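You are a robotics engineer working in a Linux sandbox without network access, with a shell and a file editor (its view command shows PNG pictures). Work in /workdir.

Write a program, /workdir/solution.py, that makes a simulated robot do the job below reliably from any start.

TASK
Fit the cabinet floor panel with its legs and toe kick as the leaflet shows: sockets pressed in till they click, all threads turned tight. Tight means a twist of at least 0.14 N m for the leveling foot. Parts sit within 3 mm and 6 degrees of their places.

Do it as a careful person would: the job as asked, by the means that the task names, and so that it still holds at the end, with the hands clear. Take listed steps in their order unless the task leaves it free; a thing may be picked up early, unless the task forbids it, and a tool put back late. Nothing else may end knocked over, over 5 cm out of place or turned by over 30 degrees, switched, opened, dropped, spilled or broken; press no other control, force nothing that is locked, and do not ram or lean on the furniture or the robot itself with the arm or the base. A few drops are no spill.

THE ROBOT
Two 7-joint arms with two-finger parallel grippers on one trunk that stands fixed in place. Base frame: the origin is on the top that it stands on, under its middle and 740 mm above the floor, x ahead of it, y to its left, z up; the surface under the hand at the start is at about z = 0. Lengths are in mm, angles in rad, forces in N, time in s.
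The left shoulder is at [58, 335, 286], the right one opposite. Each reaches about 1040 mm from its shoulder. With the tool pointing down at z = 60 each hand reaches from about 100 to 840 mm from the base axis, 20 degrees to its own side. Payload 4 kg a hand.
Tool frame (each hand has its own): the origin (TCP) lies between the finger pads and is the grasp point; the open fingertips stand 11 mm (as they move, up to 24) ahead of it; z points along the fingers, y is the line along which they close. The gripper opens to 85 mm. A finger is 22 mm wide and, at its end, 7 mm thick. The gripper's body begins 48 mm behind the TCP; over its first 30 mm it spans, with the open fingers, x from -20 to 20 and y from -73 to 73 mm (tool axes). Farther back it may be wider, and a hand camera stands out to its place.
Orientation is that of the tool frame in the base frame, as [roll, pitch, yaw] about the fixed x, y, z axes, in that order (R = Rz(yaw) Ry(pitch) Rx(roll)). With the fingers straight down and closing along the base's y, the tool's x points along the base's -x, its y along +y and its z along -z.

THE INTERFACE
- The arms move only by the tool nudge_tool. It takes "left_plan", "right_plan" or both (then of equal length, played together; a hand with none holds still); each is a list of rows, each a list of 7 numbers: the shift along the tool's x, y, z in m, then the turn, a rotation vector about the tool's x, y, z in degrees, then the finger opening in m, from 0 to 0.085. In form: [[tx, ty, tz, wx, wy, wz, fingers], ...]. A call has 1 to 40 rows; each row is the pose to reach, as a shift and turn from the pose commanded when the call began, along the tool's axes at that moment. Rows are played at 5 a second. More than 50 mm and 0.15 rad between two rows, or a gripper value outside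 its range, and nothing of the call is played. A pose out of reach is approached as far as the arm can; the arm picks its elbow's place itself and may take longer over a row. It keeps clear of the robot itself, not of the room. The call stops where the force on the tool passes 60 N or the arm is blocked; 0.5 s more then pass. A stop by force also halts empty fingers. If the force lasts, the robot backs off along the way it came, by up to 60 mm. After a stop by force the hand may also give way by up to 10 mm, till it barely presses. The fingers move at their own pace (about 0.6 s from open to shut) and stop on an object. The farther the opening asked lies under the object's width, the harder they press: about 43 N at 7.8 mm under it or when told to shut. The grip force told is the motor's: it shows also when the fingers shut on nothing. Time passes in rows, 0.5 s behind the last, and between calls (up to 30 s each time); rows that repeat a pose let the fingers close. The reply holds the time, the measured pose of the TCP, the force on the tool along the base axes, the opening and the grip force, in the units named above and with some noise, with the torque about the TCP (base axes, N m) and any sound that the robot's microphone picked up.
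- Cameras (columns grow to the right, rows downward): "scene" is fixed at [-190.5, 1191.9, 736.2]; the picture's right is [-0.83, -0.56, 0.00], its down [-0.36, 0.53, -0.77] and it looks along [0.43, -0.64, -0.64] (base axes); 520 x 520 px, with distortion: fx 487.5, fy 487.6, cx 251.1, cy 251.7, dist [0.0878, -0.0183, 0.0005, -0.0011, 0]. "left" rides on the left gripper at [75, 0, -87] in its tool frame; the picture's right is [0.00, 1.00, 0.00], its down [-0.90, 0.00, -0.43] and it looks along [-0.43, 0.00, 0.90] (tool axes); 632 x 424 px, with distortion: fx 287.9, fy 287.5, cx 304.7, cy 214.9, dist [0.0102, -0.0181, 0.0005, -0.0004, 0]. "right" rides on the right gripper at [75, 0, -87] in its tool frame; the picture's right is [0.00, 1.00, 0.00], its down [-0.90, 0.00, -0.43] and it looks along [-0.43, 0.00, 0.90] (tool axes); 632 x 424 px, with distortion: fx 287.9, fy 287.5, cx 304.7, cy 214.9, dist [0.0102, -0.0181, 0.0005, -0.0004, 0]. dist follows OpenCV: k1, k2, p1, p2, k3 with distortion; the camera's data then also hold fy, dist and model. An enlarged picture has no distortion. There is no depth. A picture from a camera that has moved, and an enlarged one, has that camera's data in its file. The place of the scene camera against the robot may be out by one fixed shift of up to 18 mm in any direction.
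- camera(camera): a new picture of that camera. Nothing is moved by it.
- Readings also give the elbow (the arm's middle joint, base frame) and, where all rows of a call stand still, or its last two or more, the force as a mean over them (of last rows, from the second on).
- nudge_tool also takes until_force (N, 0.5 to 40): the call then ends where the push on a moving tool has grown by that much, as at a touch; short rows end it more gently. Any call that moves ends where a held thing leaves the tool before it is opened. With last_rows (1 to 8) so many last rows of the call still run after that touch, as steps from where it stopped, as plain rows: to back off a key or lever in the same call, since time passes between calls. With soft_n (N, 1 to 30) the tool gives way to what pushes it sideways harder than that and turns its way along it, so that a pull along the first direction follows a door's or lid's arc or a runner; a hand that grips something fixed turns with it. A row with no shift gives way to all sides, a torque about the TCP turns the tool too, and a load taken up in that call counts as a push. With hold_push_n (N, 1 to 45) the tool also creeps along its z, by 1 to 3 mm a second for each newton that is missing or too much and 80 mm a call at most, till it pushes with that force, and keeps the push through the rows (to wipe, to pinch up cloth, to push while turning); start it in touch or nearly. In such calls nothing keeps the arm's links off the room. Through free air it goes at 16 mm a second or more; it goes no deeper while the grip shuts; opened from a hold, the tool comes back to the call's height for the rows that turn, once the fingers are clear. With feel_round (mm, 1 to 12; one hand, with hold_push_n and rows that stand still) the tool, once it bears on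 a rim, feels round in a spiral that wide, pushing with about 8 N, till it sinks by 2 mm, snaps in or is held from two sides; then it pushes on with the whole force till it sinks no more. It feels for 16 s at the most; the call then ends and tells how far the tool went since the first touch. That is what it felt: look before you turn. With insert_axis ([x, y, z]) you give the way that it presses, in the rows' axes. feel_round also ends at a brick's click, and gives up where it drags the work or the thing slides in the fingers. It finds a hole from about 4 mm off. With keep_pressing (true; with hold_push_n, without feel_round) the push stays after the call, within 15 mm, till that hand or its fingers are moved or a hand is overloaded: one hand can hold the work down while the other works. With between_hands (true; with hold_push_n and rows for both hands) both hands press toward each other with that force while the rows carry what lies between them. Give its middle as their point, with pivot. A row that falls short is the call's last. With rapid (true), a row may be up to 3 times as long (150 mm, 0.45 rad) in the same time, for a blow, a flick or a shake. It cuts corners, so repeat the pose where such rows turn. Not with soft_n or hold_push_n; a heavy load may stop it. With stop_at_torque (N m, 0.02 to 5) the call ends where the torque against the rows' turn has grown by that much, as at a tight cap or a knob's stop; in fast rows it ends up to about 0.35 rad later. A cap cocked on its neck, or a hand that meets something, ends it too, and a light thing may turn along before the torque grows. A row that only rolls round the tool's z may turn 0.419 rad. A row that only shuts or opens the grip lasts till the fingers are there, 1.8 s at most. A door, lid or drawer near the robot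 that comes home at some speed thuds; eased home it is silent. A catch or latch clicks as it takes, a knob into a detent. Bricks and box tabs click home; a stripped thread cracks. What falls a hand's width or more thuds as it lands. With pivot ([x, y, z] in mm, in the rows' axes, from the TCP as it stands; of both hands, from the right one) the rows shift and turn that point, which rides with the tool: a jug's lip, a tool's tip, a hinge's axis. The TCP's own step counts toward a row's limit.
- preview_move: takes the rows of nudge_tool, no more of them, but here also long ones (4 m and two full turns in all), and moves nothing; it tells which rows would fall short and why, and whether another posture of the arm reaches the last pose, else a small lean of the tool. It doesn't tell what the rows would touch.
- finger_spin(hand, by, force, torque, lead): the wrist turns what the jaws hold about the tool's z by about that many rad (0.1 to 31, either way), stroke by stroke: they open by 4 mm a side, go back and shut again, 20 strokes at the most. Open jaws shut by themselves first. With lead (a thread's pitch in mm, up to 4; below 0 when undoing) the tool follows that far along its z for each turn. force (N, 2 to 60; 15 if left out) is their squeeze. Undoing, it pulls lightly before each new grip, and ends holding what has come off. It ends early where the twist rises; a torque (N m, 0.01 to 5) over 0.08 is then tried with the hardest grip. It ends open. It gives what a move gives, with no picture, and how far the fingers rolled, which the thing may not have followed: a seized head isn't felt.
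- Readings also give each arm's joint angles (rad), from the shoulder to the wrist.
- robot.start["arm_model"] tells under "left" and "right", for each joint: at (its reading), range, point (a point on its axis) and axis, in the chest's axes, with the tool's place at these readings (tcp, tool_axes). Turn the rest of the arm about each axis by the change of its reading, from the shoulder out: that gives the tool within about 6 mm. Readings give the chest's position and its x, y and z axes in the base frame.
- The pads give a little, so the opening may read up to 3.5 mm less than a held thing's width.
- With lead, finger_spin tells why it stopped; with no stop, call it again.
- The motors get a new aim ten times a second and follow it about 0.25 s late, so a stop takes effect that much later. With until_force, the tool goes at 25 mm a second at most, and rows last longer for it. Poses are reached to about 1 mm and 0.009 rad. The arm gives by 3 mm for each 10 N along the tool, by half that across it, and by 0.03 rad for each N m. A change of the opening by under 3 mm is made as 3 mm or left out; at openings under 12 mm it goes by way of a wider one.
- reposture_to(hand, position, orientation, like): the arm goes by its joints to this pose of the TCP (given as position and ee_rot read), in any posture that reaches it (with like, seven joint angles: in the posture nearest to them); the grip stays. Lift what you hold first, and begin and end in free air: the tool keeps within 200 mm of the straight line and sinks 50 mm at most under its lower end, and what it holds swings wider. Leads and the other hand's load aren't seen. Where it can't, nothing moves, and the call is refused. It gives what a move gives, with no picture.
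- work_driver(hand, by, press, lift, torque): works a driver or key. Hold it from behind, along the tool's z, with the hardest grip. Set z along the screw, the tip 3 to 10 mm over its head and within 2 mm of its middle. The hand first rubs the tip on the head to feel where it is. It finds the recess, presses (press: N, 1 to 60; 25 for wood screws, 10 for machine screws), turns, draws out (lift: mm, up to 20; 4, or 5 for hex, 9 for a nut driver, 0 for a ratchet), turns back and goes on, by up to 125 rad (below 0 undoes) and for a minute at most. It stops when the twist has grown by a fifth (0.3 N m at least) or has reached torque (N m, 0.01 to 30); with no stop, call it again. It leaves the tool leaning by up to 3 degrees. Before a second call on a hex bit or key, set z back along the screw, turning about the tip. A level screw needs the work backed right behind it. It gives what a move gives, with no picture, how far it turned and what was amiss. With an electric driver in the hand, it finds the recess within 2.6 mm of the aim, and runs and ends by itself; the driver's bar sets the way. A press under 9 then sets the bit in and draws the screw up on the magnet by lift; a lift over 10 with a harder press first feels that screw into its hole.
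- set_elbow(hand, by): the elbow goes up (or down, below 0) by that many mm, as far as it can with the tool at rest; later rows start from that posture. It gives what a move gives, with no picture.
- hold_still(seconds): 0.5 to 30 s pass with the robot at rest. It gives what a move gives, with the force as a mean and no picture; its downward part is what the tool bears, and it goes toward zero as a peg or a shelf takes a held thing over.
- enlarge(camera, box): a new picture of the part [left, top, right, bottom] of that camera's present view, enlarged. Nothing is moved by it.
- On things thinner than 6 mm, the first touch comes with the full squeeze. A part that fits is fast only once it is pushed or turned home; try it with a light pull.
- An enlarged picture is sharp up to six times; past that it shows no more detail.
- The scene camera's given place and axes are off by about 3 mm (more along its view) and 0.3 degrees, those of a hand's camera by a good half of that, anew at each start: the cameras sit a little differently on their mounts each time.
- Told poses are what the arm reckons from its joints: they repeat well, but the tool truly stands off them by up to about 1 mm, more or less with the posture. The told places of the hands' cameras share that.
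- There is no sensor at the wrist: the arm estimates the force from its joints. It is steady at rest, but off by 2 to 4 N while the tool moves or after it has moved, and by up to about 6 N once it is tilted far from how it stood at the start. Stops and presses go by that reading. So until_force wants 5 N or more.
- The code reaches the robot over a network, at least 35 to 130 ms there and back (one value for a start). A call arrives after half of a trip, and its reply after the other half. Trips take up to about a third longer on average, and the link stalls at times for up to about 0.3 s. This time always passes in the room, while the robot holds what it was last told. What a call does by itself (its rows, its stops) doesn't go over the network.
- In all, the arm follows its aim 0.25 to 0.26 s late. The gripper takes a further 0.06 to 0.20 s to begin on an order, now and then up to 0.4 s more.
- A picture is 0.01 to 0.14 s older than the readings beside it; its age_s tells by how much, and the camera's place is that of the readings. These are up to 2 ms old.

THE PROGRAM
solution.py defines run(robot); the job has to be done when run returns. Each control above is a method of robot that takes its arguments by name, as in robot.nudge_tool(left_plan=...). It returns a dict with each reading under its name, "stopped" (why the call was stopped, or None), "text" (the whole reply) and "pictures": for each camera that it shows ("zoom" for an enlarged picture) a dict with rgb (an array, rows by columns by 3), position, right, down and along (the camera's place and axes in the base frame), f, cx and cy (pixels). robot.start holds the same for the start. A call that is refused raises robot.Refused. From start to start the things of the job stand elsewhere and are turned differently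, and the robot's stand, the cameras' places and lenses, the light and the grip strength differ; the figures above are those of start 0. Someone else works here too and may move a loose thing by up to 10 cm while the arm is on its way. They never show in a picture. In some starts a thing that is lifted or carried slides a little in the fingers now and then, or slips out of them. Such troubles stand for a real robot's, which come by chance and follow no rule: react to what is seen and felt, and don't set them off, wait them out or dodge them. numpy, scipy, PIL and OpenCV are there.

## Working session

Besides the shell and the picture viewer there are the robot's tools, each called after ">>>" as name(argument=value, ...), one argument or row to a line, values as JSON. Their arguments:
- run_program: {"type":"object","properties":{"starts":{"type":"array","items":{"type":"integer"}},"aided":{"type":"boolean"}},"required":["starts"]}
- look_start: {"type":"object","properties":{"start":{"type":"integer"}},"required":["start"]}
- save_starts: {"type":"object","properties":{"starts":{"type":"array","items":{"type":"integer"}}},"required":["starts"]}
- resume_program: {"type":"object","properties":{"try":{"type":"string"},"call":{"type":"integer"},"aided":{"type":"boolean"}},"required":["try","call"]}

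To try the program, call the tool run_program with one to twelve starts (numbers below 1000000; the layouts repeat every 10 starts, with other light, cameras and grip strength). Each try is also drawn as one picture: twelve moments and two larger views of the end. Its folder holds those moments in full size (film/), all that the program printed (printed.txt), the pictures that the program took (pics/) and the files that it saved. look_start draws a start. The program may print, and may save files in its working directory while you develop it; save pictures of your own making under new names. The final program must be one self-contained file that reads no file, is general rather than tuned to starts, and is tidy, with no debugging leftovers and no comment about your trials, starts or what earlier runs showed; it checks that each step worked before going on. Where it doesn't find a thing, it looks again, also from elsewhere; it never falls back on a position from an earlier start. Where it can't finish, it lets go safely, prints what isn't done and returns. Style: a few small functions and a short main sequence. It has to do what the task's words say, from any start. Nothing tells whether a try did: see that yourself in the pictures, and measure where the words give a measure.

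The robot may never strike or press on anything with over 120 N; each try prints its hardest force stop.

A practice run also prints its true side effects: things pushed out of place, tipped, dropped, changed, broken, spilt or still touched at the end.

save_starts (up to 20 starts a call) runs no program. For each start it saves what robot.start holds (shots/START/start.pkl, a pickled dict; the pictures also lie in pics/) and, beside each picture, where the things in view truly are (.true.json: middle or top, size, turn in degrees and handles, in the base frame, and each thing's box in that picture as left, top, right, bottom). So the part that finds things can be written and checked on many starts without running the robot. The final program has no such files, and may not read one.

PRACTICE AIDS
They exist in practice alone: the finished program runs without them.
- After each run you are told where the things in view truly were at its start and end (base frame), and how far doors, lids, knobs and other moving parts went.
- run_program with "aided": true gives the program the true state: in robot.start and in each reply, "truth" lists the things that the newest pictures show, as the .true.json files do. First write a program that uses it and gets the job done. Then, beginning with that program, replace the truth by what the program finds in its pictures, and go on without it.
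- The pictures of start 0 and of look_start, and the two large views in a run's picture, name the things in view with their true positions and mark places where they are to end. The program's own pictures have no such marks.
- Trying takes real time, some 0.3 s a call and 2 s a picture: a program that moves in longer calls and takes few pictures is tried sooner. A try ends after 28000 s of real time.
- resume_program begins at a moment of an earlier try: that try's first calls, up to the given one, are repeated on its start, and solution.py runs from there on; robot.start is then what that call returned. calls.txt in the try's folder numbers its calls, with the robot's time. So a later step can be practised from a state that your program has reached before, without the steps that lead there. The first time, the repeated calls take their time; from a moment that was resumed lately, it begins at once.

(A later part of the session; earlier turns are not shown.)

```bash
cd /workdir; cat dev/p4_plan.py
```

```text
# ---------------------------------------------------------------- planning

YAWS = np.arange(-180.0, 180.0, 15.0)
LEANS = (0, -8, 8, -16, 16, -24, 24, -33)
STROKES = ((0, 80), (-8, 55), (8, 50), (-16, 45), (16, 40))  # lean and half the angle of a screwing stroke
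TIPS_OPENING, TIPS_AHEAD, TIP_HALF_WIDTH = 26.0, 23.3, 11.0


@dataclass
class Grasp:
    """A way to hold a thing at one place."""
    cost: float
    hand: Hand
    yaw: float
    lean: float

    @property
    def R(self):
        return down(self.yaw, self.lean)

    def tcp(self, pinch):
        return pinch - PINCH * self.R.apply(UP)


def pinch_height(kind, lean):
    """A leaning finger's corner reaches lower, so it takes a socket higher up, clear of the flange."""
    return kind.hold + (0.11 * abs(lean) if kind is SOCKET else 0)


def view_for_picking(p, R):
    return p - 160 * R.apply(UP)


def view_for_placing(p, R, lean):
    """Over p, so that the camera sees the place past what is held."""
    toward_camera = np.cross(R.apply([0, 1, 0]), -UP)
    return p + 120 * UP - (2 * lean + 12) * toward_camera


def crowding(room):
    return np.where(room > 3, np.maximum(0, 35 - room) ** 2 / 20, np.inf)


def best_grasp(hand, pinch, lean, yaws, opening, obstacles, placing):
    """The yaw that leaves the arm easiest and the hand the most room."""
    R = down(yaws, lean)
    p = pinch - PINCH * R.apply(UP)
    view = view_for_placing(p, R, lean) if placing else view_for_picking(p, R)
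    cost = np.maximum(hand.strain(p, R), hand.strain(view, R)) + 0.4 * abs(lean) + 1.5 * hand.parked
    if np.isfinite(cost).any():
        cost += crowding(np.minimum(*(clearance(hand.hull(opening), at, R, obstacles) for at in (p, view))))
    return Grasp(cost.min(), hand, yaws[cost.argmin()], lean)


def grasps(job, kind, point, bottom, leave_out, placing):
    """The best grasp of a part at that place for each hand and lean."""
    obstacles = job.obstacles(*leave_out)
    opening = kind.width + (10 if placing else 26)
    return [best_grasp(hand, at_height(point, bottom + pinch_height(kind, lean)), lean, YAWS, opening, obstacles, placing)
            for hand in job.hands for lean in LEANS]


def best_pair(takes, puts):
    """The cheapest two grasps with the same hand and lean; only a measured camera may guide a placing."""
    pairs = [(take.cost + put.cost + (np.inf if put.hand.camera_shift is None else 0), take, put)
             for take, put in zip(takes, puts)]
    return min(pairs, key=lambda pair: pair[0])


def plan_part(job, kind):
    """The part and hole to do next, with both grasps; the hole is None if the part needs a new grip first."""
    parts = [part for part in job.loose if part.kind is kind]
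    holes = [i for i, n in enumerate(job.stacks) if n == kind.order]
    if not parts:
        raise Retry(f"no {kind.name} is in sight")
    takes = [grasps(job, kind, part.p, part.p[2], [part], False) for part in parts]
    puts = [grasps(job, kind, job.hole(i), kind.seat, [i], True) for i in holes]
    pairs = [[best_pair(take, put) for put in puts] for take in takes]
    costs = np.minimum([[pair[0] for pair in row] for row in pairs], 1e3)
    a, b = min(zip(*linear_sum_assignment(costs)), key=lambda ab: costs[ab])
    cost, take, put = pairs[a][b]
    if cost < 1e3:
        return parts[a], take, holes[b], put
    rests = grasps(job, kind, job.panel.p, PANEL_TOP, [], True)
    take, put = min(zip(takes[a], rests), key=lambda pair: pair[0].cost + pair[1].cost)
    if np.isinf(take.cost + put.cost):
        raise GiveUp(f"a {kind.name} is out of reach")
    return parts[a], take, None, put


def plan_kick(job):
    place, obstacles = job.kick_place(), job.obstacles(job.kick)
    ways = [(hand, lean, flip) for hand in job.hands for lean in LEANS[:-1] for flip in (0, 180)]
    takes, puts = ([best_grasp(hand, at.p + KICK_HOLD * UP, lean, np.array([at.yaw + flip]), 40, obstacles, placing)
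                    for hand, lean, flip in ways] for at, placing in ((job.kick, False), (place, True)))
    cost, take, put = best_pair(takes, puts)
    if np.isinf(cost):
        raise GiveUp("the toe kick is out of reach")
    return take, put


def fingertips(lean):
    """The point in the tool frame with which the fingertips bear on a level face."""
    return np.array([TIP_HALF_WIDTH * np.sign(lean), 0, TIPS_AHEAD])


def plan_strokes(job, hole):
    """The grasp at the start of a screwing stroke, and the stroke's angle."""
    top, obstacles, ways = at_height(job.hole(hole), FOOT_TOP), job.obstacles(hole), []
    for hand in job.hands:
        middle = bearing(top - hand.shoulder) + 180
        for lean, half in STROKES:
            R = down(middle + np.linspace(-half, half, 9), lean)
            p = top - R.apply(fingertips(lean))
            cost = np.maximum(hand.strain(p, R), hand.strain(p + 60 * UP, R)).max() + abs(lean) + 5 * hand.parked
            cost += crowding(clearance(hand.hull(TIPS_OPENING), p, R, obstacles).min() + 10)
            ways.append((Grasp(cost, hand, middle + half, lean), 2 * half))
    start, stroke = min(ways, key=lambda way: way[0].cost)
    if np.isinf(start.cost):
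        raise GiveUp("a foot cannot be turned where it is")
    return start, stroke


def travel(job, hand, p, R, *leave_out):
    """Takes the hand to a pose in free air, as low as clears all on the way, with the other hand aside."""
    for other in job.hands:
        if other is not hand and not other.parked:
            park(job, other)
    go_round(job, hand, p, R, leave_out)


def go_round(job, hand, p, R, leave_out=()):
    obstacles = job.obstacles(*leave_out)[len(ROBOT_COLUMNS):] if job.panel else columns(hand.p, 400, 270)
    balls = hand.hull(85) if hand.load is None else np.vstack([hand.hull(85), hand.load])
    for level in (0, 200, 240, 280, 320, 360, 400):
        start, end = hand.raised(hand.p, hand.R, level), hand.raised(p, R, level)
        arc = np.linspace(hand.q + hand.joints(start, hand.R) - hand.joints(hand.p, hand.R), hand.joints(end, R), 40)
        if clearance(balls, *hand.poses(arc), obstacles).min() > 25:
            break
    if norm(start - hand.p) > 5:
        hand.move(start)
    hand.jump(end, R)
    if norm(p - end) > 5:
        hand.move(p, R)


def park(job, hand):
    go_round(job, hand, np.array([130.0, 740 * hand.side, 380]), down(-100 * hand.side))
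    hand.parked = True
```

```bash
cd /workdir; cat dev/p5_job.py; cat dev/p9_log.py; cat dev/rect.py; cat dev/mont.py; ls runs
```

```text
# ---------------------------------------------------------------- the steps

def feel_down(hand, p, R, force=7):
    """Sinks slowly toward p; tells whether something was touched on the way."""
    hand.move(p, R, step=5, until_force=force)
    return hand.stopped is not None


def let_go(hand, opening):
    """Takes the weight off what is held or pressed, opens and rises clear."""
    hand.load = None
    if hand.push > 5:
        hand.move(hand.p + (hand.push - 2) / 2.8 * UP)
    hand.move(opening=opening)
    hand.move(hand.p + 60 * UP)


def grip(job, grasp, thing, hold, width, find):
    """Goes to a thing, looking at it from afar and from near, and shuts the fingers on it."""
    hand, R, planned = grasp.hand, grasp.R, thing.p.copy()
    travel(job, hand, view_for_picking(grasp.tcp(thing.p + hold * UP), R), R)
    hand.move(opening=width + 26)
    for way_back in (50, 10):
        find(look(hand), thing)
        if norm(thing.p - planned) > 15:
            raise Retry("a part has been moved")
        R = grasp.R if thing.kind else turn((thing.yaw - grasp.yaw + 90) % 180 - 90) * grasp.R
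        p = thing.p + hold * UP - PINCH * R.apply(UP)
        if way_back > 10:
            hand.move(p - way_back * R.apply(UP), R, step=25)
    if feel_down(hand, p, R, force=12):
        raise Retry("the fingers met something on the way to a part")
    hand.move(opening=max(0, width - 12))
    if abs(hand.gap - width + 1) > 3.5:
        raise Retry("the fingers did not shut on the part")


def carry(hand, points, radius):
    """Notes what the hand now holds, and lifts it."""
    local = hand.R.inv().apply(points - hand.p)
    hand.load = np.column_stack([local, np.full(len(local), radius)])
    hand.move(hand.p + 70 * UP, step=25)


def pick(job, part, grasp):
    kind = part.kind
    grip(job, grasp, part, pinch_height(kind, grasp.lean), kind.width, find_part)
    job.loose.remove(part)
    radius = max(r for _, r in kind.profile)
    carry(grasp.hand, part.p[None] + radius * UP, radius)


def set_down(job, kind, grasp):
    """Stands the held part on the middle of the panel, to be gripped anew."""
    hand, R = grasp.hand, grasp.R
    p = grasp.tcp(job.panel.p + (PANEL_TOP + pinch_height(kind, grasp.lean)) * UP)
    travel(job, hand, view_for_placing(p, R, grasp.lean), R)
    hand.move(p + 25 * UP, R, step=25)
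    feel_down(hand, p - 10 * UP, R)
    job.loose.append(Placed(job.panel.p + PANEL_TOP * UP, kind=kind))
    let_go(hand, kind.width + 20)


def insert(job, kind, hole, grasp):
    """Lowers the held part into its place, feeling round for it if it lands on the rim."""
    hand, R = grasp.hand, grasp.R
    lift = grasp.tcp(pinch_height(kind, grasp.lean) * UP)
    travel(job, hand, view_for_placing(at_height(job.hole(hole), kind.seat) + lift, R, grasp.lean), R)
    picture = look(hand)
    check_held(picture, hand, kind, grasp)
    target = find_place(picture, job, hole)
    hand.move(at_height(target, kind.rim + 45) + lift, R, step=30)
    hand.move(at_height(target, kind.rim + 12) + lift, R, step=20)
    feel_down(hand, at_height(target, kind.seat - 6) + lift, R)
    if hand.p[2] - lift[2] > kind.rim - 2.5:
        hand.press(10, 3, feel_round=4)
    if hand.p[2] - lift[2] > kind.rim - 2.5:
        raise Retry(f"a {kind.name} did not go into its place")
    if kind is SOCKET:
        click_home(hand)
    let_go(hand, kind.width + 14)
    job.stacks[hole] += 1


def click_home(hand):
    hand.press(45, 10)
    if "snap" not in hand.text:
        raise Retry("a socket did not click")


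def fit_kick(job):
    take, put = plan_kick(job)
    hand = take.hand
    grip(job, take, job.kick, KICK_HOLD, KICK_SIZE[1], find_kick)
    carry(hand, job.kick.point(np.vstack([KICK_EDGE + 8 * UP, CLIPS + 55 * UP])), 10)
    pinch = job.kick_place().p + KICK_HOLD * UP
    travel(job, hand, view_for_placing(put.tcp(pinch), put.R, put.lean), put.R, job.kick)
    look(hand)
    p, R = put.tcp(pinch), put.R
    hand.move(p + 100 * UP, R, step=25)
    hand.move(p + 72 * UP, R, step=20)
    feel_down(hand, p - 6 * UP, R, force=10)
    if hand.p[2] > p[2] + 4:
        raise Retry("the toe kick did not slide down")
    let_go(hand, 36)
    job.kick_fitted = True


def screw_stroke(hand, start, angle, axis, force):
    """Presses the fingertips on the foot and turns it; lifts them and turns back. Gives the foot's top."""
    tips = fingertips(start.lean)
    downward = start.R.inv().apply(-UP)
    share = np.linspace(0, 1, int(np.ceil(angle / 8)) + 1)[:, None]
    hand.play(0 * share * UP, np.maximum(0, share) * angle * downward, hold_push_n=force,
              insert_axis=downward.tolist(), pivot=tips.tolist())
    top = (hand.p + hand.R.apply(tips))[2]
    for _ in range(2):
        if hand.push > 4:
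            hand.move(hand.p + (hand.push / 2.6 + 4) * UP)
    hand.play(0 * share[1:] * UP, -share[1:] * angle * downward, pivot=tips.tolist())
    hand.move(at_height(axis, top) - start.R.apply(tips), start.R)
    return top


def tighten(job, hole):
    """Screws a foot down. The leg is loose in its socket, so only the push keeps it from turning along."""
    start, angle = plan_strokes(job, hole)
    hand, R = start.hand, start.R
    axis = job.hole(hole)
    p = at_height(axis, FOOT_TOP) - R.apply(fingertips(start.lean))
    travel(job, hand, p + 75 * UP, R, hole)
    look(hand)
    hand.move(p + (FOOT_TRAVEL + 12) * UP, R, opening=TIPS_OPENING, step=20)
    if not feel_down(hand, p - 4 * UP, R):
        raise Retry("no foot is on the leg")
    lead = PITCH * angle / 360
    tops = []
    while len(tops) < 3 or tops[-3] - tops[-1] > 1.4 * lead:
        tops.append(screw_stroke(hand, start, angle, axis, 15))
    tops.append(screw_stroke(hand, start, angle, axis, 45))
    hand.move(hand.p + 60 * UP)
    if abs(tops[-1] - FOOT_TOP) > 3:
        raise Retry("a foot did not run down its thread")
    job.tight.add(hole)


def next_step(job):
    """Does the next thing in the leaflet's order; tells whether there was one."""
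    level = min(job.stacks)
    loose_feet = [i for i, n in enumerate(job.stacks) if n == 3 and i not in job.tight]
    if level == 2 and not job.kick_fitted:
        fit_kick(job)
    elif loose_feet:
        tighten(job, loose_feet[0])
    elif level < 3:
        part, take, hole, put = plan_part(job, KINDS[level])
        pick(job, part, take)
        if hole is None:
            set_down(job, part.kind, put)
        else:
            insert(job, part.kind, hole, put)
    else:
        return False
    return True


def run(robot):
    job = Job([Hand(robot, "right"), Hand(robot, "left")])
    survey(job)
    for _ in range(8):
        try:
            while next_step(job):
                pass
            break
        except Retry as trouble:
            print("RETRY", trouble)
            if not stub_recover(job, str(trouble)):
                break
    for hand in job.hands:
        if not hand.parked:
            park(job, hand)


# ---- logging for development
import time as _time
np.set_printoptions(precision=1, suppress=True, linewidth=200)
_T0 = _time.time()
_NOW = [0]
_read = Hand.read
def _logged_read(self, reply):
    import inspect
    _NOW[0] = reply['time']
    try:
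        _read(self, reply)
    finally:
        who = [f.function for f in inspect.stack(0)[1:5] if f.function not in ('play', '_w')]
        extra = [l[:110] for l in reply.get('text', '').split('\n') if l and not l.startswith(('left', 'right', 'chest', 'time'))]
        open('moves.txt', 'a').write(f"{reply['time']:7.1f} {self.name[0]} {'<'.join(who):40s} p{self.p} F{np.array(reply[self.name + '_wrist_force'])} gap {self.gap} {reply[self.name + '_grip_force']} q{self.q} ez {reply[self.name + '_elbow'][2]:.0f} {extra}\n")
Hand.read = _logged_read
def _wrap(name, show):
    f = globals()[name]
    def _w(*a, **k):
        r = f(*a, **k)
        print(f'[{_NOW[0]:.0f}s {_time.time() - _T0:.0f}r]', name, show(a, r), flush=True)
        return r
    globals()[name] = _w
_g = lambda g: f'{g.hand.name} yaw {g.yaw:.0f} lean {g.lean} cost {g.cost:.1f}'
_wrap('plan_part', lambda a, r: f'{r[0].kind.name} {r[0].p} {_g(r[1])} -> {r[2]} {_g(r[3])}')
def _rel(hand, hole, job):
    r = hand.robot.camera(camera='scene')
    o = {t['name']: t for t in r.get('truth', []) if norm(np.array(t['centre'][:2]) - job.hole(hole)[:2]) < 15}
    if len(o) < 3: o.update({t['name']: t for t in hand.robot.camera(camera=hand.name).get('truth', []) if norm(np.array(t['centre'][:2]) - job.hole(hole)[:2]) < 15})
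    f, l = o.get('leveling foot'), o.get('cabinet leg')
    return f and l and ((f['yaw'] - l['yaw']) % 360, f['foot_top_z'], f['tilt'], l['tilt'])
_tighten = tighten
def tighten(job, hole):
    hand = [h for h in job.hands if not h.parked][0]
    aided = 'truth' in hand.robot.start
    a = aided and _rel(hand, hole, job)
    _tighten(job, hole)
    hand = [h for h in job.hands if not h.parked][0]
    if aided: print('   thread', a, '->', _rel(hand, hole, job))
_wrap('plan_kick', lambda a, r: f'{_g(r[0])} -> {_g(r[1])}')
_wrap('plan_strokes', lambda a, r: f'{_g(r[0])} {r[1]}')
import sys; sys.path.insert(0,'/workdir/dev')
from base import *
def rectify(pic, O, U, V, w, h, s):
    """plane through O, axes U (right), V (up); half sizes w,h in mm; s px/mm"""
    a = np.arange(-w*s, w*s+1)/s; b = np.arange(h*s, -h*s-1, -1)/s
    A, B = np.meshgrid(a, b)
    P = np.array(O, float) + A[..., None]*np.array(U) + B[..., None]*np.array(V)
    uv = project(pic, P.reshape(-1, 3)).reshape(*A.shape, 2).astype(np.float32)
    return cv2.remap(pic['rgb'], uv[..., 0], uv[..., 1], cv2.INTER_LINEAR)
def grid(im, w, h, s, step=10, gamma=0.6):
    im = (255*(im/255.)**gamma).astype(np.uint8).copy()
    for x in range(-(w//step)*step, w+1, step):
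        X = int((x+w)*s); im[::4, X] = (255,255,0); cv2.putText(im, str(x), (X+2, 12), 0, 0.4, (255,0,255))
    for y in range(-(h//step)*step, h+1, step):
        Y = int((h-y)*s); im[Y, ::4] = (255,255,0); cv2.putText(im, str(y), (2, Y-2), 0, 0.4, (255,0,255))
    return im
def save(name, ims, cols=None):
    cols = cols or len(ims)
    H = max(i.shape[0] for i in ims); W = max(i.shape[1] for i in ims)
    out = np.zeros((H*((len(ims)+cols-1)//cols), W*cols, 3), np.uint8)
    for k, i in enumerate(ims):
        if i.ndim == 2: i = np.dstack([i]*3)
        out[H*(k//cols):H*(k//cols)+i.shape[0], W*(k%cols):W*(k%cols)+i.shape[1]] = i
    cv2.imwrite(name, out[..., ::-1])
import sys
from PIL import Image, ImageDraw
out=sys.argv[1]; cols=int(sys.argv[2]); fs=sys.argv[3:]
import os
ims=[Image.open(f).convert("RGB").rotate(int(os.environ.get("ROT",0))) for f in fs]
w=max(i.width for i in ims); h=max(i.height for i in ims)
rows=(len(ims)+cols-1)//cols
W=Image.new('RGB',(w*cols,h*rows))
for k,i in enumerate(ims):
    W.paste(i,(w*(k%cols),h*(k//cols)))
    ImageDraw.Draw(W).text((w*(k%cols)+3,h*(k//cols)+3),fs[k].split('/')[-1],fill=(255,0,255))
W.save(out)
002_start0
003_start0
004_start3
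005_start3
006_start3
007_start3
008_start3
009_start3
010_start3
011_start3
012_start3
013_start3
014_start3
015_start3
016_start3
017_start3
018_start3
019_start3
020_start3
021_start20
021_start23
021_start28
```

```bash
cd /workdir; cat dev/base.py | head -60; ls runs/020_start3 runs/021_start20 runs/021_start23 runs/021_start28; ls shots; ls shots/0 shots/0/pics; cat shots/0/pics/000_scene.true.json | head -60
```

```text
import numpy as np, cv2, pickle
from scipy.spatial.transform import Rotation as Rot
np.set_printoptions(precision=2, suppress=True, linewidth=200)
UP = np.array([0., 0, 1])
def down(yaw=0.0, lean=0.0):
    return Rot.from_euler('z', yaw, degrees=True) * Rot.from_euler('y', 180 + lean, degrees=True)

def joints(hand, p, R):
    s = 1 if hand == 'left' else -1
    w = np.array(p) - 309.5 * R.apply(UP) - [60, 330 * s, 286]
    d = np.linalg.norm(w); az = np.arctan2(w[1], w[0])
    bend = np.arccos(np.clip((d * d - 421 ** 2 - 314.5 ** 2) / (2 * 421 * 314.5), -1, 1))
    lift = np.arccos(w[2] / d) - np.arctan2(314.5 * np.sin(bend), 421 + 314.5 * np.cos(bend))
    a, b, c = (Rot.from_euler('ZY', [az, lift + bend]).inv() * R * Rot.from_euler('z', np.pi)).as_euler('ZYZ')
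    return np.array([-s * az, lift, 0, bend, s * a, b, s * c])

class Arm:
    def __init__(s, robot, hand):
        s.robot, s.hand = robot, hand
        s.r = robot.start
        s.g = min(0.085, s.r[hand + '_finger_gap'] / 1000)
    @property
    def p(s): return np.array(s.r[s.hand + '_position'], float)
    @property
    def R(s): return Rot.from_euler('xyz', s.r[s.hand + '_ee_rot'])
    def go(s, p=None, R=None, g=None, step=40, hold=0, **kw):
        d = np.zeros(3) if p is None else s.R.inv().apply(np.array(p, float) - s.p)
        w = np.zeros(3) if R is None else (s.R.inv() * R).as_rotvec()
        if g is not None: s.g = g / 1000
        n = max(1, int(np.ceil(max(np.linalg.norm(d) / step, np.linalg.norm(w) / 0.14))))
        rows = [[*(d * k / n / 1000), *np.degrees(w * k / n), s.g] for k in list(range(1, n + 1)) + [n] * hold]
        s.r = s.robot.nudge_tool(**{s.hand + '_plan': [[float(x) for x in r] for r in rows]}, **kw)
        return s.r
    def jump(s, p, R):
        q = joints(s.hand, p, R)
        s.r = s.robot.reposture_to(hand=s.hand, position=[float(x) for x in p], orientation=[float(x) for x in R.as_euler('xyz')], like=[float(x) for x in q])
        print('jump', q, np.array(s.r[s.hand + '_joint angles']), s.p - p, np.degrees((s.R.inv() * R).as_rotvec()))

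CAM = np.array([75., 0, -87])
def project(pic, P):
    d = np.atleast_2d(P) - pic['position']
    x, y = d @ pic['right'] / (d @ pic['along']), d @ pic['down'] / (d @ pic['along'])
    if 'dist' in pic:
        k1, k2, p1, p2, k3 = pic['dist']; r2 = x * x + y * y; k = 1 + k1 * r2 + k2 * r2 * r2
        x, y = x * k + 2 * p1 * x * y + p2 * (r2 + 2 * x * x), y * k + p1 * (r2 + 2 * y * y) + 2 * p2 * x * y
    return np.stack([pic['cx'] + pic['f'] * x, pic['cy'] + pic.get('fy', pic['f']) * y], -1)
def zoom(robot, cam, pic, P, half):
    u, v = project(pic, P)[0]
    h = half * pic['f'] / ((np.array(P) - pic['position']) @ pic['along'])
    H, W = pic['rgb'].shape[:2]
    a = W / H
    box = [max(0, u - h * a), max(0, v - h), min(W, u + h * a), min(H, v + h)]
    return robot.enlarge(camera=cam, box=[int(b) for b in box])['pictures']['zoom']
def rep(A, tag=''):
    r = A.r; h = A.hand
    extra = [l for l in r['text'].split('\n') if not l.startswith(('left', 'right', 'chest', 'time'))]
    print(tag, r['time'], r[h + '_position'], 'F', r[h + '_wrist_force'], 'T', r[h + '_torque'], 'gap', r[h + '_finger_gap'], r[h + '_grip_force'], 'q', np.array(r[h + '_joint angles']), extra)
def truth(robot, cam, name, near=None):
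    r = robot.camera(camera=cam)
    for t in r['truth']:
runs/020_start3:
calls.txt
d001_survey.pkl
d002_survey.pkl
d003_survey.pkl
d004_survey.pkl
d005_survey.pkl
d006_survey.pkl
d007_survey.pkl
d008_survey.pkl
d009_calib.pkl
d010_calib.pkl
d011_calib.pkl
d012_calib.pkl
d013_grip.pkl
d014_grip.pkl
d015_insert.pkl
d016_grip.pkl
d017_grip.pkl
film
film.png
moves.txt
pics
printed.txt
solution.py

runs/021_start20:
calls.txt
d001_survey.pkl
d002_survey.pkl
d003_survey.pkl
d004_survey.pkl
d005_survey.pkl
d006_survey.pkl
d007_survey.pkl
d008_survey.pkl
d009_calib.pkl
d010_calib.pkl
d011_grip.pkl
d012_grip.pkl
d013_insert.pkl
d014_grip.pkl
d015_grip.pkl
d016_insert.pkl
d017_grip.pkl
d018_grip.pkl
d019_trouble.pkl
d020_grip.pkl
d021_grip.pkl
d022_insert.pkl
d023_grip.pkl
d024_grip.pkl
d025_insert.pkl
d026_grip.pkl
d027_grip.pkl
d028_insert.pkl
d029_grip.pkl
d030_grip.pkl
d031_insert.pkl
d032_grip.pkl
d033_grip.pkl
d034_insert.pkl
d035_grip.pkl
d036_grip.pkl
d037_insert.pkl
d038_grip.pkl
d039_grip.pkl
d040_fit_kick.pkl
d041_grip.pkl
d042_grip.pkl
d043_insert.pkl
d044_tighten.pkl
d045_grip.pkl
d046_grip.pkl
d047_insert.pkl
d048_tighten.pkl
d049_grip.pkl
d050_grip.pkl
d051_insert.pkl
d052_tighten.pkl
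d053_grip.pkl
d054_grip.pkl
d055_insert.pkl
d056_tighten.pkl
film
film.png
moves.txt
pics
printed.txt
solution.py

runs/021_start23:
calls.txt
d001_survey.pkl
d002_survey.pkl
d003_survey.pkl
d004_survey.pkl
d005_survey.pkl
d006_survey.pkl
d007_survey.pkl
d008_survey.pkl
d009_calib.pkl
d010_calib.pkl
d011_calib.pkl
d012_calib.pkl
d013_grip.pkl
d014_grip.pkl
d015_insert.pkl
d016_grip.pkl
d017_grip.pkl
d018_insert.pkl
d019_grip.pkl
d020_grip.pkl
d021_insert.pkl
d022_grip.pkl
d023_grip.pkl
d024_insert.pkl
d025_grip.pkl
d026_grip.pkl
d027_insert.pkl
d028_grip.pkl
d029_grip.pkl
d030_insert.pkl
d031_grip.pkl
d032_grip.pkl
d033_insert.pkl
d034_grip.pkl
d035_grip.pkl
d036_insert.pkl
d037_grip.pkl
d038_grip.pkl
d039_fit_kick.pkl
d040_grip.pkl
d041_grip.pkl
d042_insert.pkl
d043_tighten.pkl
d044_grip.pkl
d045_grip.pkl
d046_insert.pkl
d047_tighten.pkl
d048_grip.pkl
d049_grip.pkl
d050_insert.pkl
d051_tighten.pkl
d052_grip.pkl
d053_grip.pkl
d054_insert.pkl
d055_tighten.pkl
film
film.png
moves.txt
pics
printed.txt
solution.py

runs/021_start28:
calls.txt
d001_survey.pkl
d002_survey.pkl
d003_survey.pkl
d004_survey.pkl
d005_survey.pkl
d006_survey.pkl
d007_survey.pkl
d008_survey.pkl
d009_calib.pkl
d010_calib.pkl
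d011_calib.pkl
d012_calib.pkl
d013_grip.pkl
d014_grip.pkl
d015_insert.pkl
d016_grip.pkl
d017_grip.pkl
d018_insert.pkl
d019_grip.pkl
d020_grip.pkl
d021_insert.pkl
d022_trouble.pkl
film
film.png
moves.txt
pics
printed.txt
solution.py
0
1
10
11
12
13
14
15
16
17
18
19
2
3
4
5
6
7
8
9
shots/0:
pics
start.pkl

shots/0/pics:
000_left.json
000_left.png
000_left.true.json
000_right.json
000_right.png
000_right.true.json
000_scene.json
000_scene.png
000_scene.true.json
{"time_s": 0.0, "things": [{"name": "cabinet floor panel", "centre": [256.0, 536.0, 10.0], "size": [300.0, 240.0, 19.0], "yaw": -88.0, "tilt": 0, "foot_top_z": [0.0, 19.0], "box": [177, 225, 336, 353]}, {"name": "cabinet leg", "centre": [394.0, 165.0, 47.0], "size": [32.0, 32.0, 93.0], "yaw": -41.0, "tilt": 0, "foot_top_z": [0.0, 93.0], "box": [283, 159, 296, 192]}, {"name": "cabinet leg", "centre": [424.0, 575.0, 47.0], "size": [32.0, 32.0, 93.0], "yaw": 86.0, "tilt": 0, "foot_top_z": [0.0, 93.0], "box": [175, 231, 191, 269]}, {"name": "cabinet leg", "centre": [340.0, 286.0, 47.0], "size": [32.0, 32.0, 93.0], "yaw": -98.0, "tilt": 0, "foot_top_z": [0.0, 93.0], "box": [277, 184, 290, 220]}, {"name": "cabinet leg", "centre": [254.0, 306.0, 47.0], "size": [32.0, 32.0, 93.0], "yaw": 91.0, "tilt": 0, "foot_top_z": [0.0, 93.0], "box": [302, 198, 316, 234]}, {"name": "toe kick", "centre": [300.0, 749.0, 52.0], "size": [300.0, 60.0, 92.0], "yaw": 0.0, "tilt": 0, "foot_top_z": [6.0, 98.0], "box": [116, 264, 248, 365]}, {"name": "leg socket", "centre": [40.0, 790.0, 21.0], "size": [56.0, 56.0, 41.0], "yaw": -139.0, "tilt": 0, "foot_top_z": [0.0, 41.0], "box": [262, 396, 296, 434]}, {"name": "leveling foot", "centre": [52.0, 605.0, 16.0], "size": [50.0, 50.0, 32.0], "yaw": 13.0, "tilt": 0, "foot_top_z": [0.0, 32.0], "box": [311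, 324, 339, 352]}, {"name": "leg socket", "centre": [229.0, 904.0, 21.0], "size": [56.0, 56.0, 41.0], "yaw": 117.0, "tilt": 0, "foot_top_z": [0.0, 41.0], "box": [128, 391, 163, 428]}, {"name": "leveling foot", "centre": [426.0, 247.0, 16.0], "size": [50.0, 50.0, 32.0], "yaw": -131.0, "tilt": 0, "foot_top_z": [0.0, 32.0], "box": [254, 185, 272, 203]}, {"name": "leg socket", "centre": [328.0, 919.0, 21.0], "size": [56.0, 56.0, 41.0], "yaw": -34.0, "tilt": 0, "foot_top_z": [0.0, 41.0], "box": [80, 370, 115, 406]}, {"name": "leveling foot", "centre": [218.0, 210.0, 16.0], "size": [50.0, 50.0, 32.0], "yaw": 117.0, "tilt": 0, "foot_top_z": [0.0, 32.0], "box": [328, 202, 349, 221]}, {"name": "leg socket", "centre": [543.0, 790.0, 21.0], "size": [56.0, 56.0, 41.0], "yaw": -108.0, "tilt": 0, "foot_top_z": [0.0, 41.0], "box": [59, 280, 88, 307]}, {"name": "leveling foot", "centre": [531.0, 202.0, 16.0], "size": [50.0, 50.0, 32.0], "yaw": -32.0, "tilt": 0, "foot_top_z": [0.0, 32.0], "box": [231, 167, 249, 184]}, {"name": "leaflet", "centre": [554.0, 520.0, 133.0], "size": [420.0, 193.0, 265.0], "yaw": -90.0, "tilt": 0, "foot_top_z": [0.0, 265.0], "box": [42, 96, 240, 297]}, {"name": "wall tile", "centre": [405.0, 67.0, 5.0], "size": [104.0, 50.0, 9.0], "yaw": -89.0, "tilt": 0, "foot_top_z": [0.0, 9.0], "box": [295, 161, 318, 184]}]}
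```

View /workdir/start0/pics/000_scene.png

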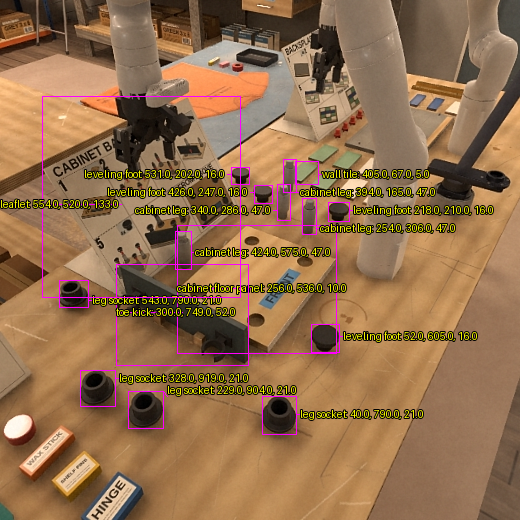

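```bash
cd /workdir; cat > dev/showpk.py <<'E'
import sys,pickle,cv2,numpy as np
out=sys.argv[1]; cols=int(sys.argv[2]); fs=sys.argv[3:]
import os
sc=float(os.environ.get('S',1))
ims=[]
for f in fs:
    p=pickle.load(open(f,'rb')); im=p['rgb'].copy()
    if sc!=1: im=cv2.resize(im,None,fx=sc,fy=sc,interpolation=cv2.INTER_AREA if sc<1 else cv2.INTER_CUBIC)
    cv2.putText(im,f.split('/')[-2][-7:]+' '+f.split('/')[-1][:-4],(3,12),0,0.4,(255,0,255))
    ims.append(im)
H=max(i.shape[0] for i in ims);W=max(i.shape[1] for i in ims)
o=np.zeros((H*((len(ims)+cols-1)//cols),W*cols,3),np.uint8)
for k,i in enumerate(ims): o[H*(k//cols):H*(k//cols)+i.shape[0],W*(k%cols):W*(k%cols)+i.shape[1]]=i
cv2.imwrite(out,o[...,::-1])
E
python dev/showpk.py m.png 3 runs/021_start20/d00[1-9]*.pkl; python dev/showpk.py m2.png 3 runs/021_start28/d00[1-9]*.pkl
```

```text
(no output)
```

View /workdir/m.png

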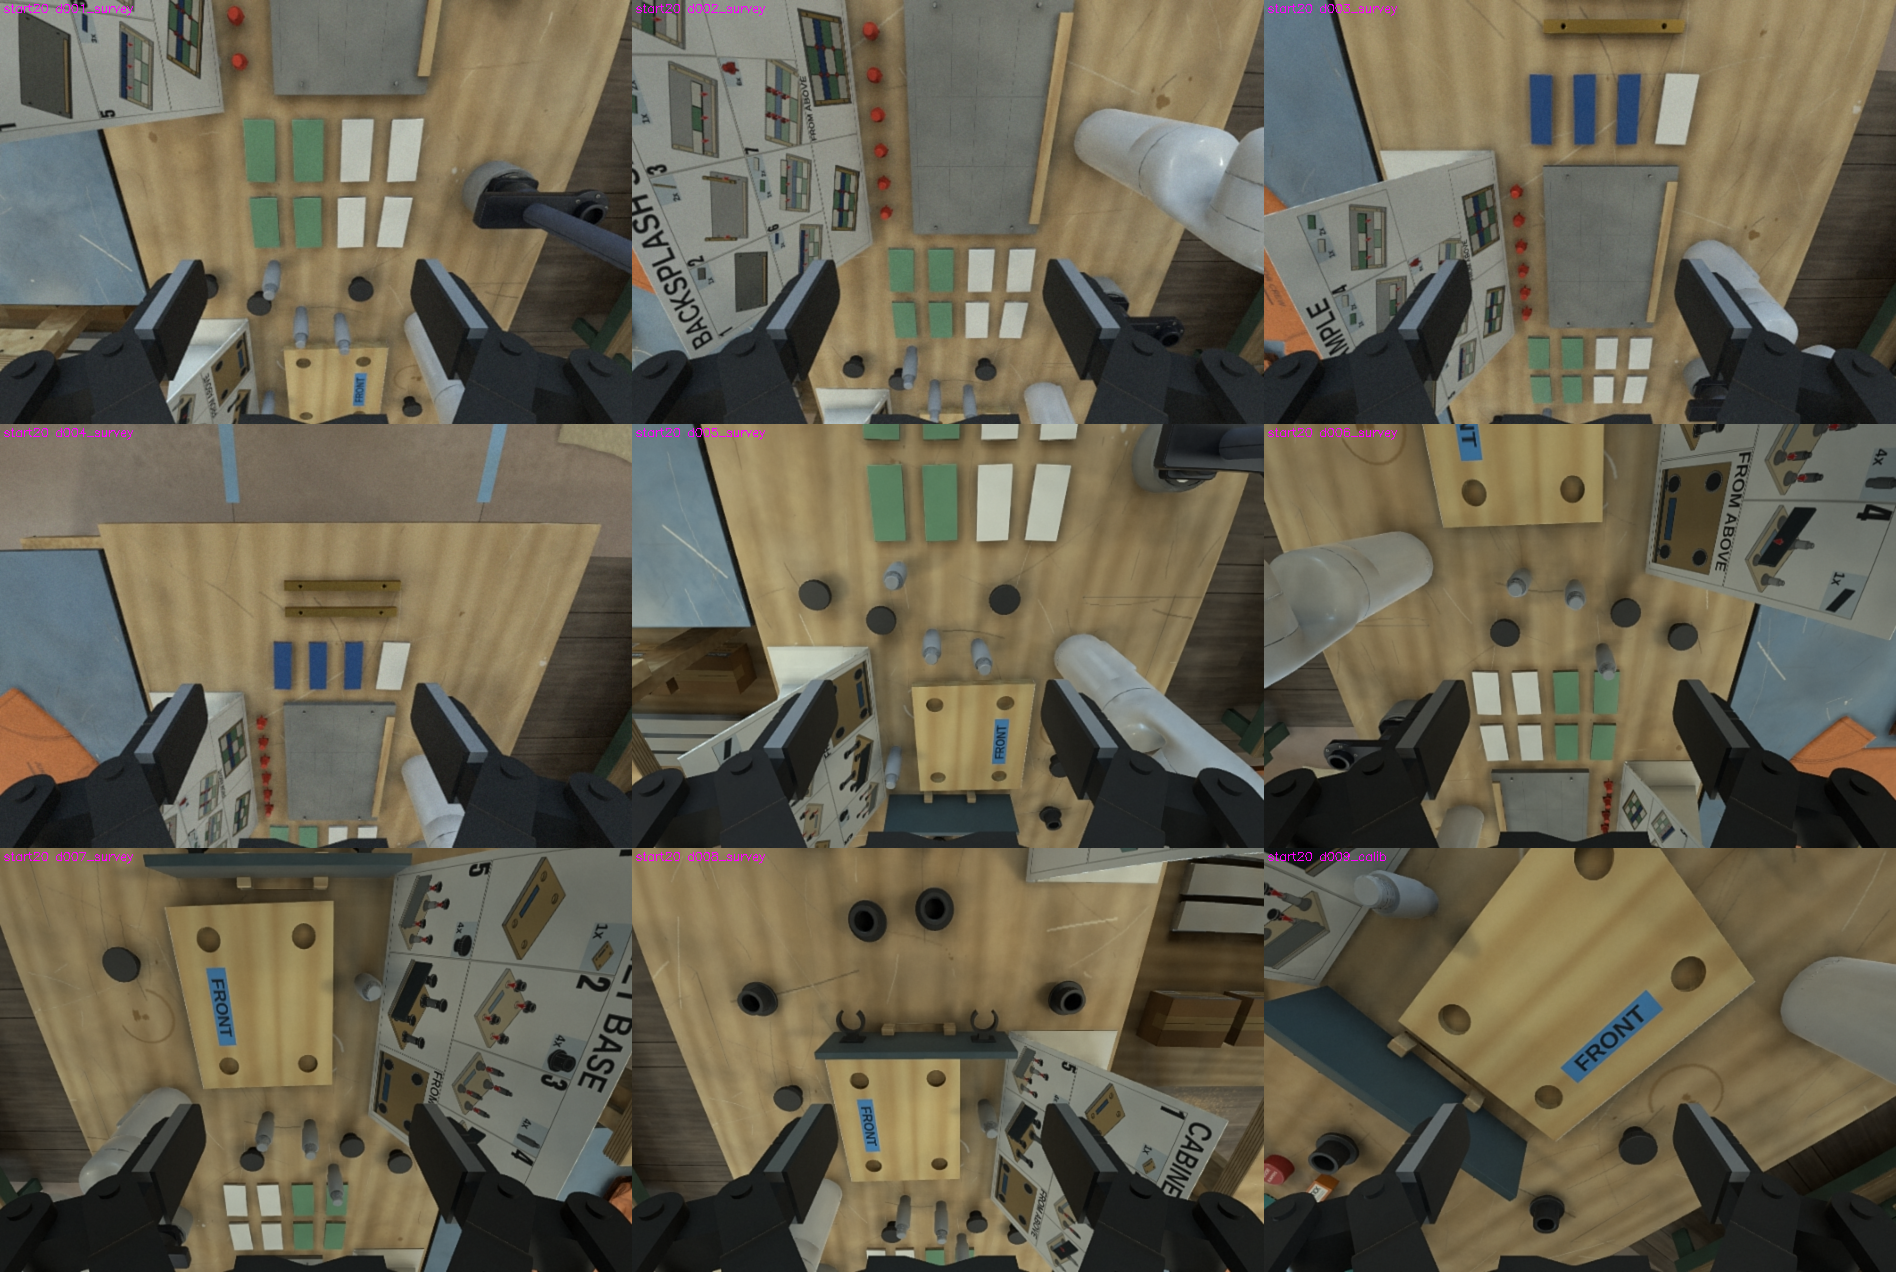

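View /workdir/m2.png

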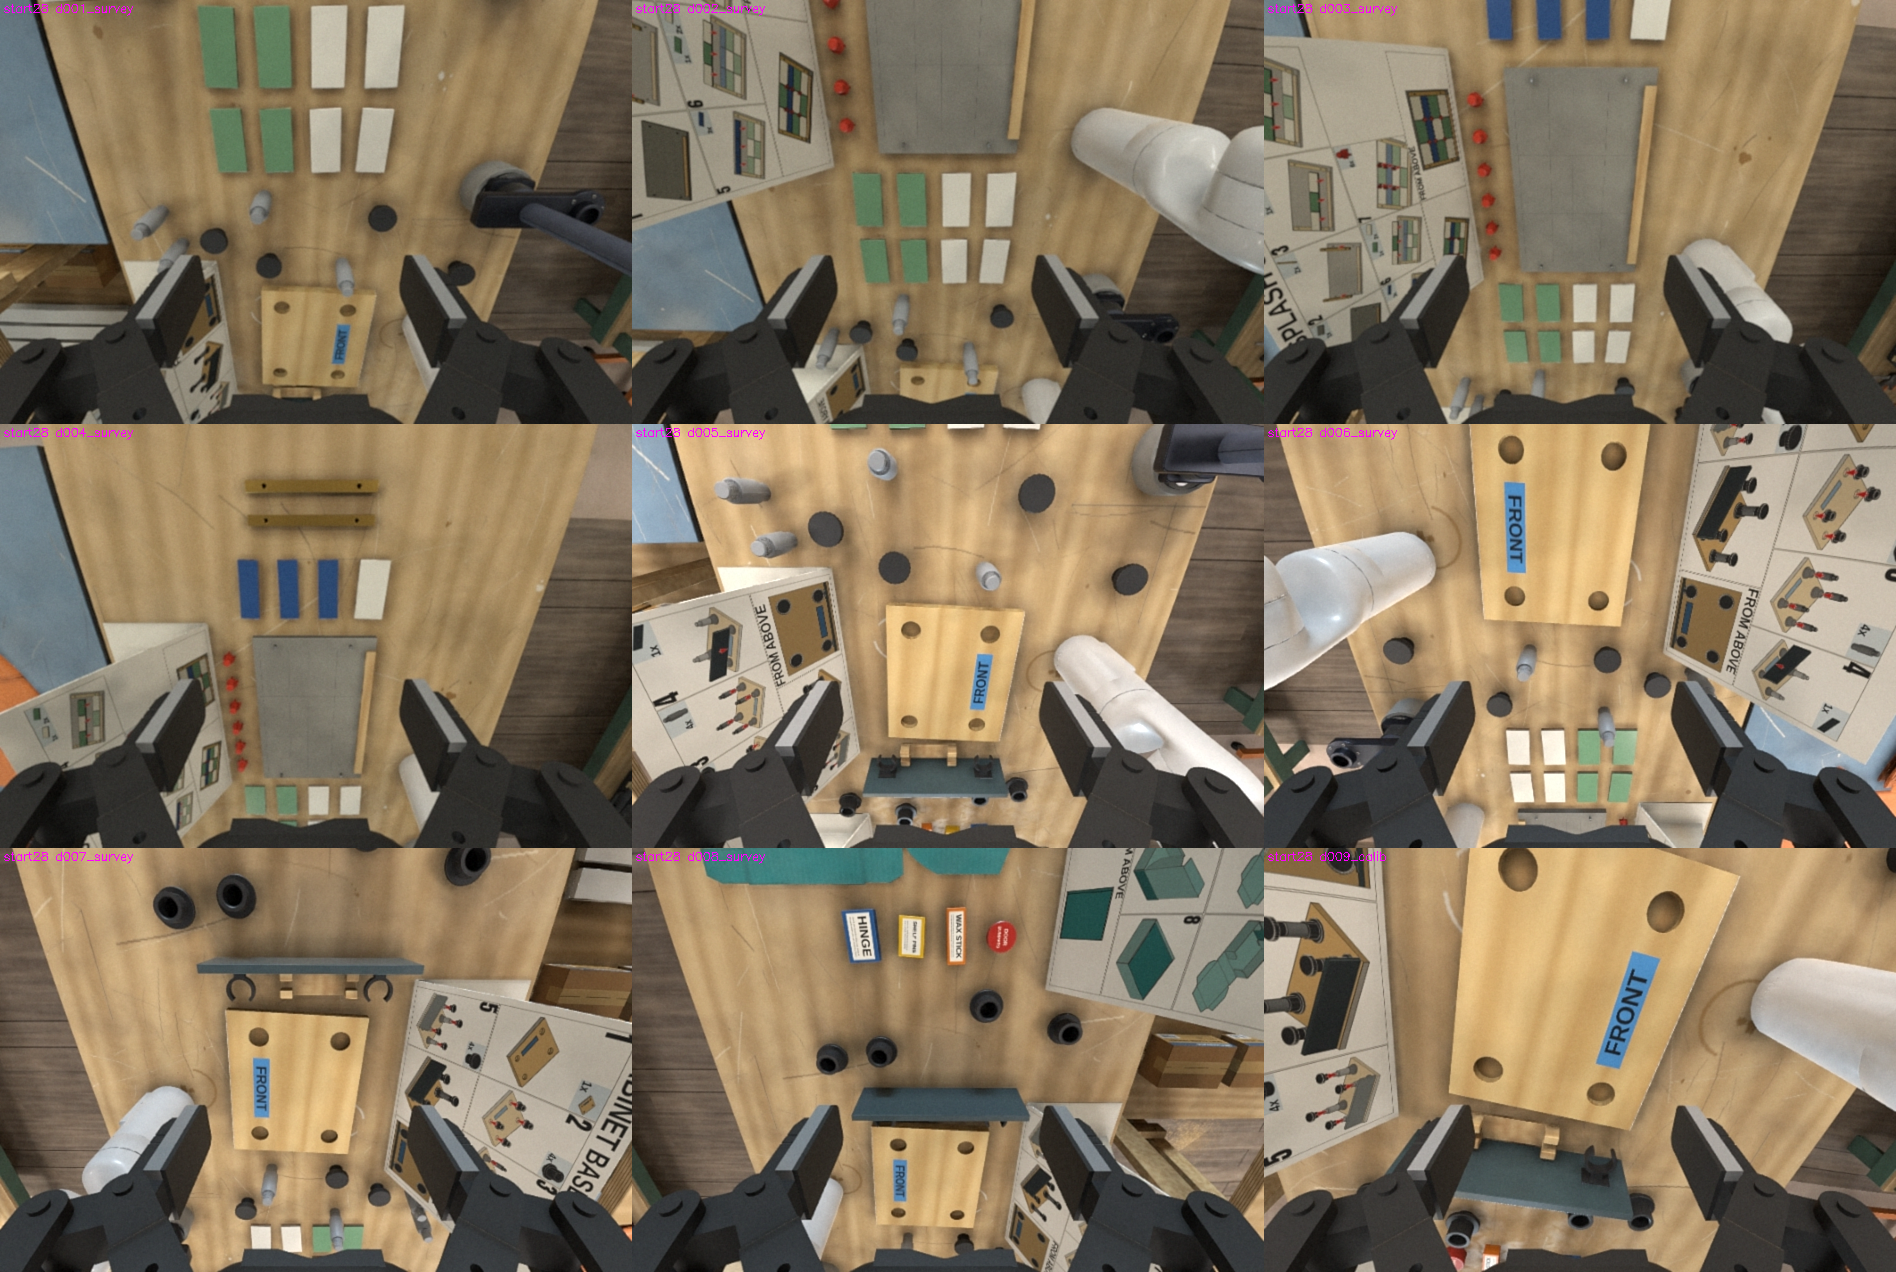

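```bash
cd /workdir; python dev/showpk.py m.png 3 runs/021_start23/d0{09,10,11,12,13,14,15,18,24}*.pkl; python dev/showpk.py m2.png 3 runs/021_start23/d0{25,26,27,37,38,39,41,42,43}*.pkl; cat runs/021_start23/printed.txt | head -70
```

```text
found [('leg', array([ 453., -227.])), ('leg', array([ 371., -223.])), ('leg', array([ 541., -335.])), ('leg', array([ 202., -213.])), ('socket', array([280., 283.])), ('foot', array([156.,  10.])), ('socket', array([387., 312.])), ('foot', array([ 268., -271.])), ('socket', array([168., 335.])), ('foot', array([ 314., -348.])), ('socket', array([572., 312.])), ('foot', array([ 390., -349.]))] Placed(p=array([364., -22.,   0.]), yaw=-89.0, kind=None) Placed(p=array([350. , 174.7,   6. ]), yaw=0.0, kind=None) []
[96s 63r] plan_part socket [387. 312.   0.] left yaw -180 lean 0 cost 1.5 -> 0 left yaw 120 lean 0 cost 1.6
   held socket off [-0.4  0.3 -0.4] tilt 0 gap 38.7
[135s 96r] plan_part socket [572. 312.   0.] left yaw 150 lean 0 cost 0.5 -> 1 left yaw 120 lean 0 cost 0.0
   held socket off [-0.  -0.4 -0.9] tilt 0 gap 38.7
[164s 122r] plan_part socket [280. 283.   0.] left yaw -150 lean -8 cost 3.5 -> 2 left yaw 120 lean -8 cost 3.4
   held socket off [ 1.5 -0.3 -0.1] tilt 0 gap 38.0
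[196s 154r] plan_part socket [168. 335.   0.] right yaw -180 lean -8 cost 13.1 -> 3 right yaw -120 lean -8 cost 5.9
   held socket off [ 0.6 -0.4  0.2] tilt 0 gap 38.7
[241s 195r] plan_part leg [ 371. -223.    0.] right yaw -165 lean 0 cost 0.0 -> 0 right yaw -120 lean 0 cost 0.0
   held leg off [ 0.7 -0.5 -0.2] tilt 0 gap 31.6
[262s 216r] plan_part leg [ 541. -335.    0.] right yaw -165 lean 0 cost 0.1 -> 3 right yaw -150 lean 0 cost 0.0
   held leg off [ 0.   0.  -1.2] tilt 0 gap 31.6
[284s 236r] plan_part leg [ 453. -227.    0.] right yaw -135 lean 0 cost 0.3 -> 1 right yaw -135 lean 0 cost 0.0
   held leg off [ 0.9 -0.1 -0.3] tilt 0 gap 31.6
[304s 255r] plan_part leg [ 202. -213.    0.] left yaw 105 lean 0 cost 3.8 -> 2 left yaw 150 lean 0 cost 1.5
   held leg off [-0.   0.3  0.4] tilt 0 gap 31.6
[338s 282r] plan_kick left yaw 180 lean 0 cost 0.2 -> left yaw 92 lean 0 cost 0.2
[362s 309r] plan_part foot [156.  10.   0.] left yaw 60 lean 0 cost 1.5 -> 0 left yaw -180 lean 0 cost 1.3
   held foot off [ 0.5 -0.6 -0.8] tilt 0 gap 49.7
[386s 332r] plan_strokes left yaw 213 lean 0 cost 1.9 160
   thread (36.0, [113.0, 145.0], 0, 0) -> (37.0, [99.0, 131.0], 0, 0)
[517s 473r] plan_part foot [ 390. -349.    0.] right yaw -180 lean 0 cost 1.5 -> 3 right yaw -150 lean 0 cost 1.5
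   held foot off [ 0.6  0.1 -0.8] tilt 0 gap 49.1
[545s 495r] plan_strokes right yaw 288 lean 0 cost 1.9 160
   thread (333.0, [113.0, 145.0], 0, 0) -> (333.0, [99.0, 131.0], 0, 0)
[681s 644r] plan_part foot [ 314. -348.    0.] right yaw 150 lean -8 cost 3.3 -> 1 right yaw -180 lean -8 cost 4.2
   held foot off [ 0.7 -0.4 -0.4] tilt 0 gap 50.1
[704s 663r] plan_strokes right yaw 300 lean 0 cost 1.9 160
   thread (355.0, [113.0, 145.0], 0, 0) -> (355.0, [99.0, 131.0], 0, 0)
[838s 795r] plan_part foot [ 268. -271.    0.] left yaw 105 lean 0 cost 6.0 -> 2 left yaw 150 lean 0 cost 1.5
   held foot off [-0.1 -0.2 -1.2] tilt 0 gap 49.7
[872s 819r] plan_strokes left yaw 227 lean 0 cost 1.9 160
   thread (349.0, [113.0, 145.0], 0, 0) -> (348.0, [99.0, 131.0], 0, 0)
```

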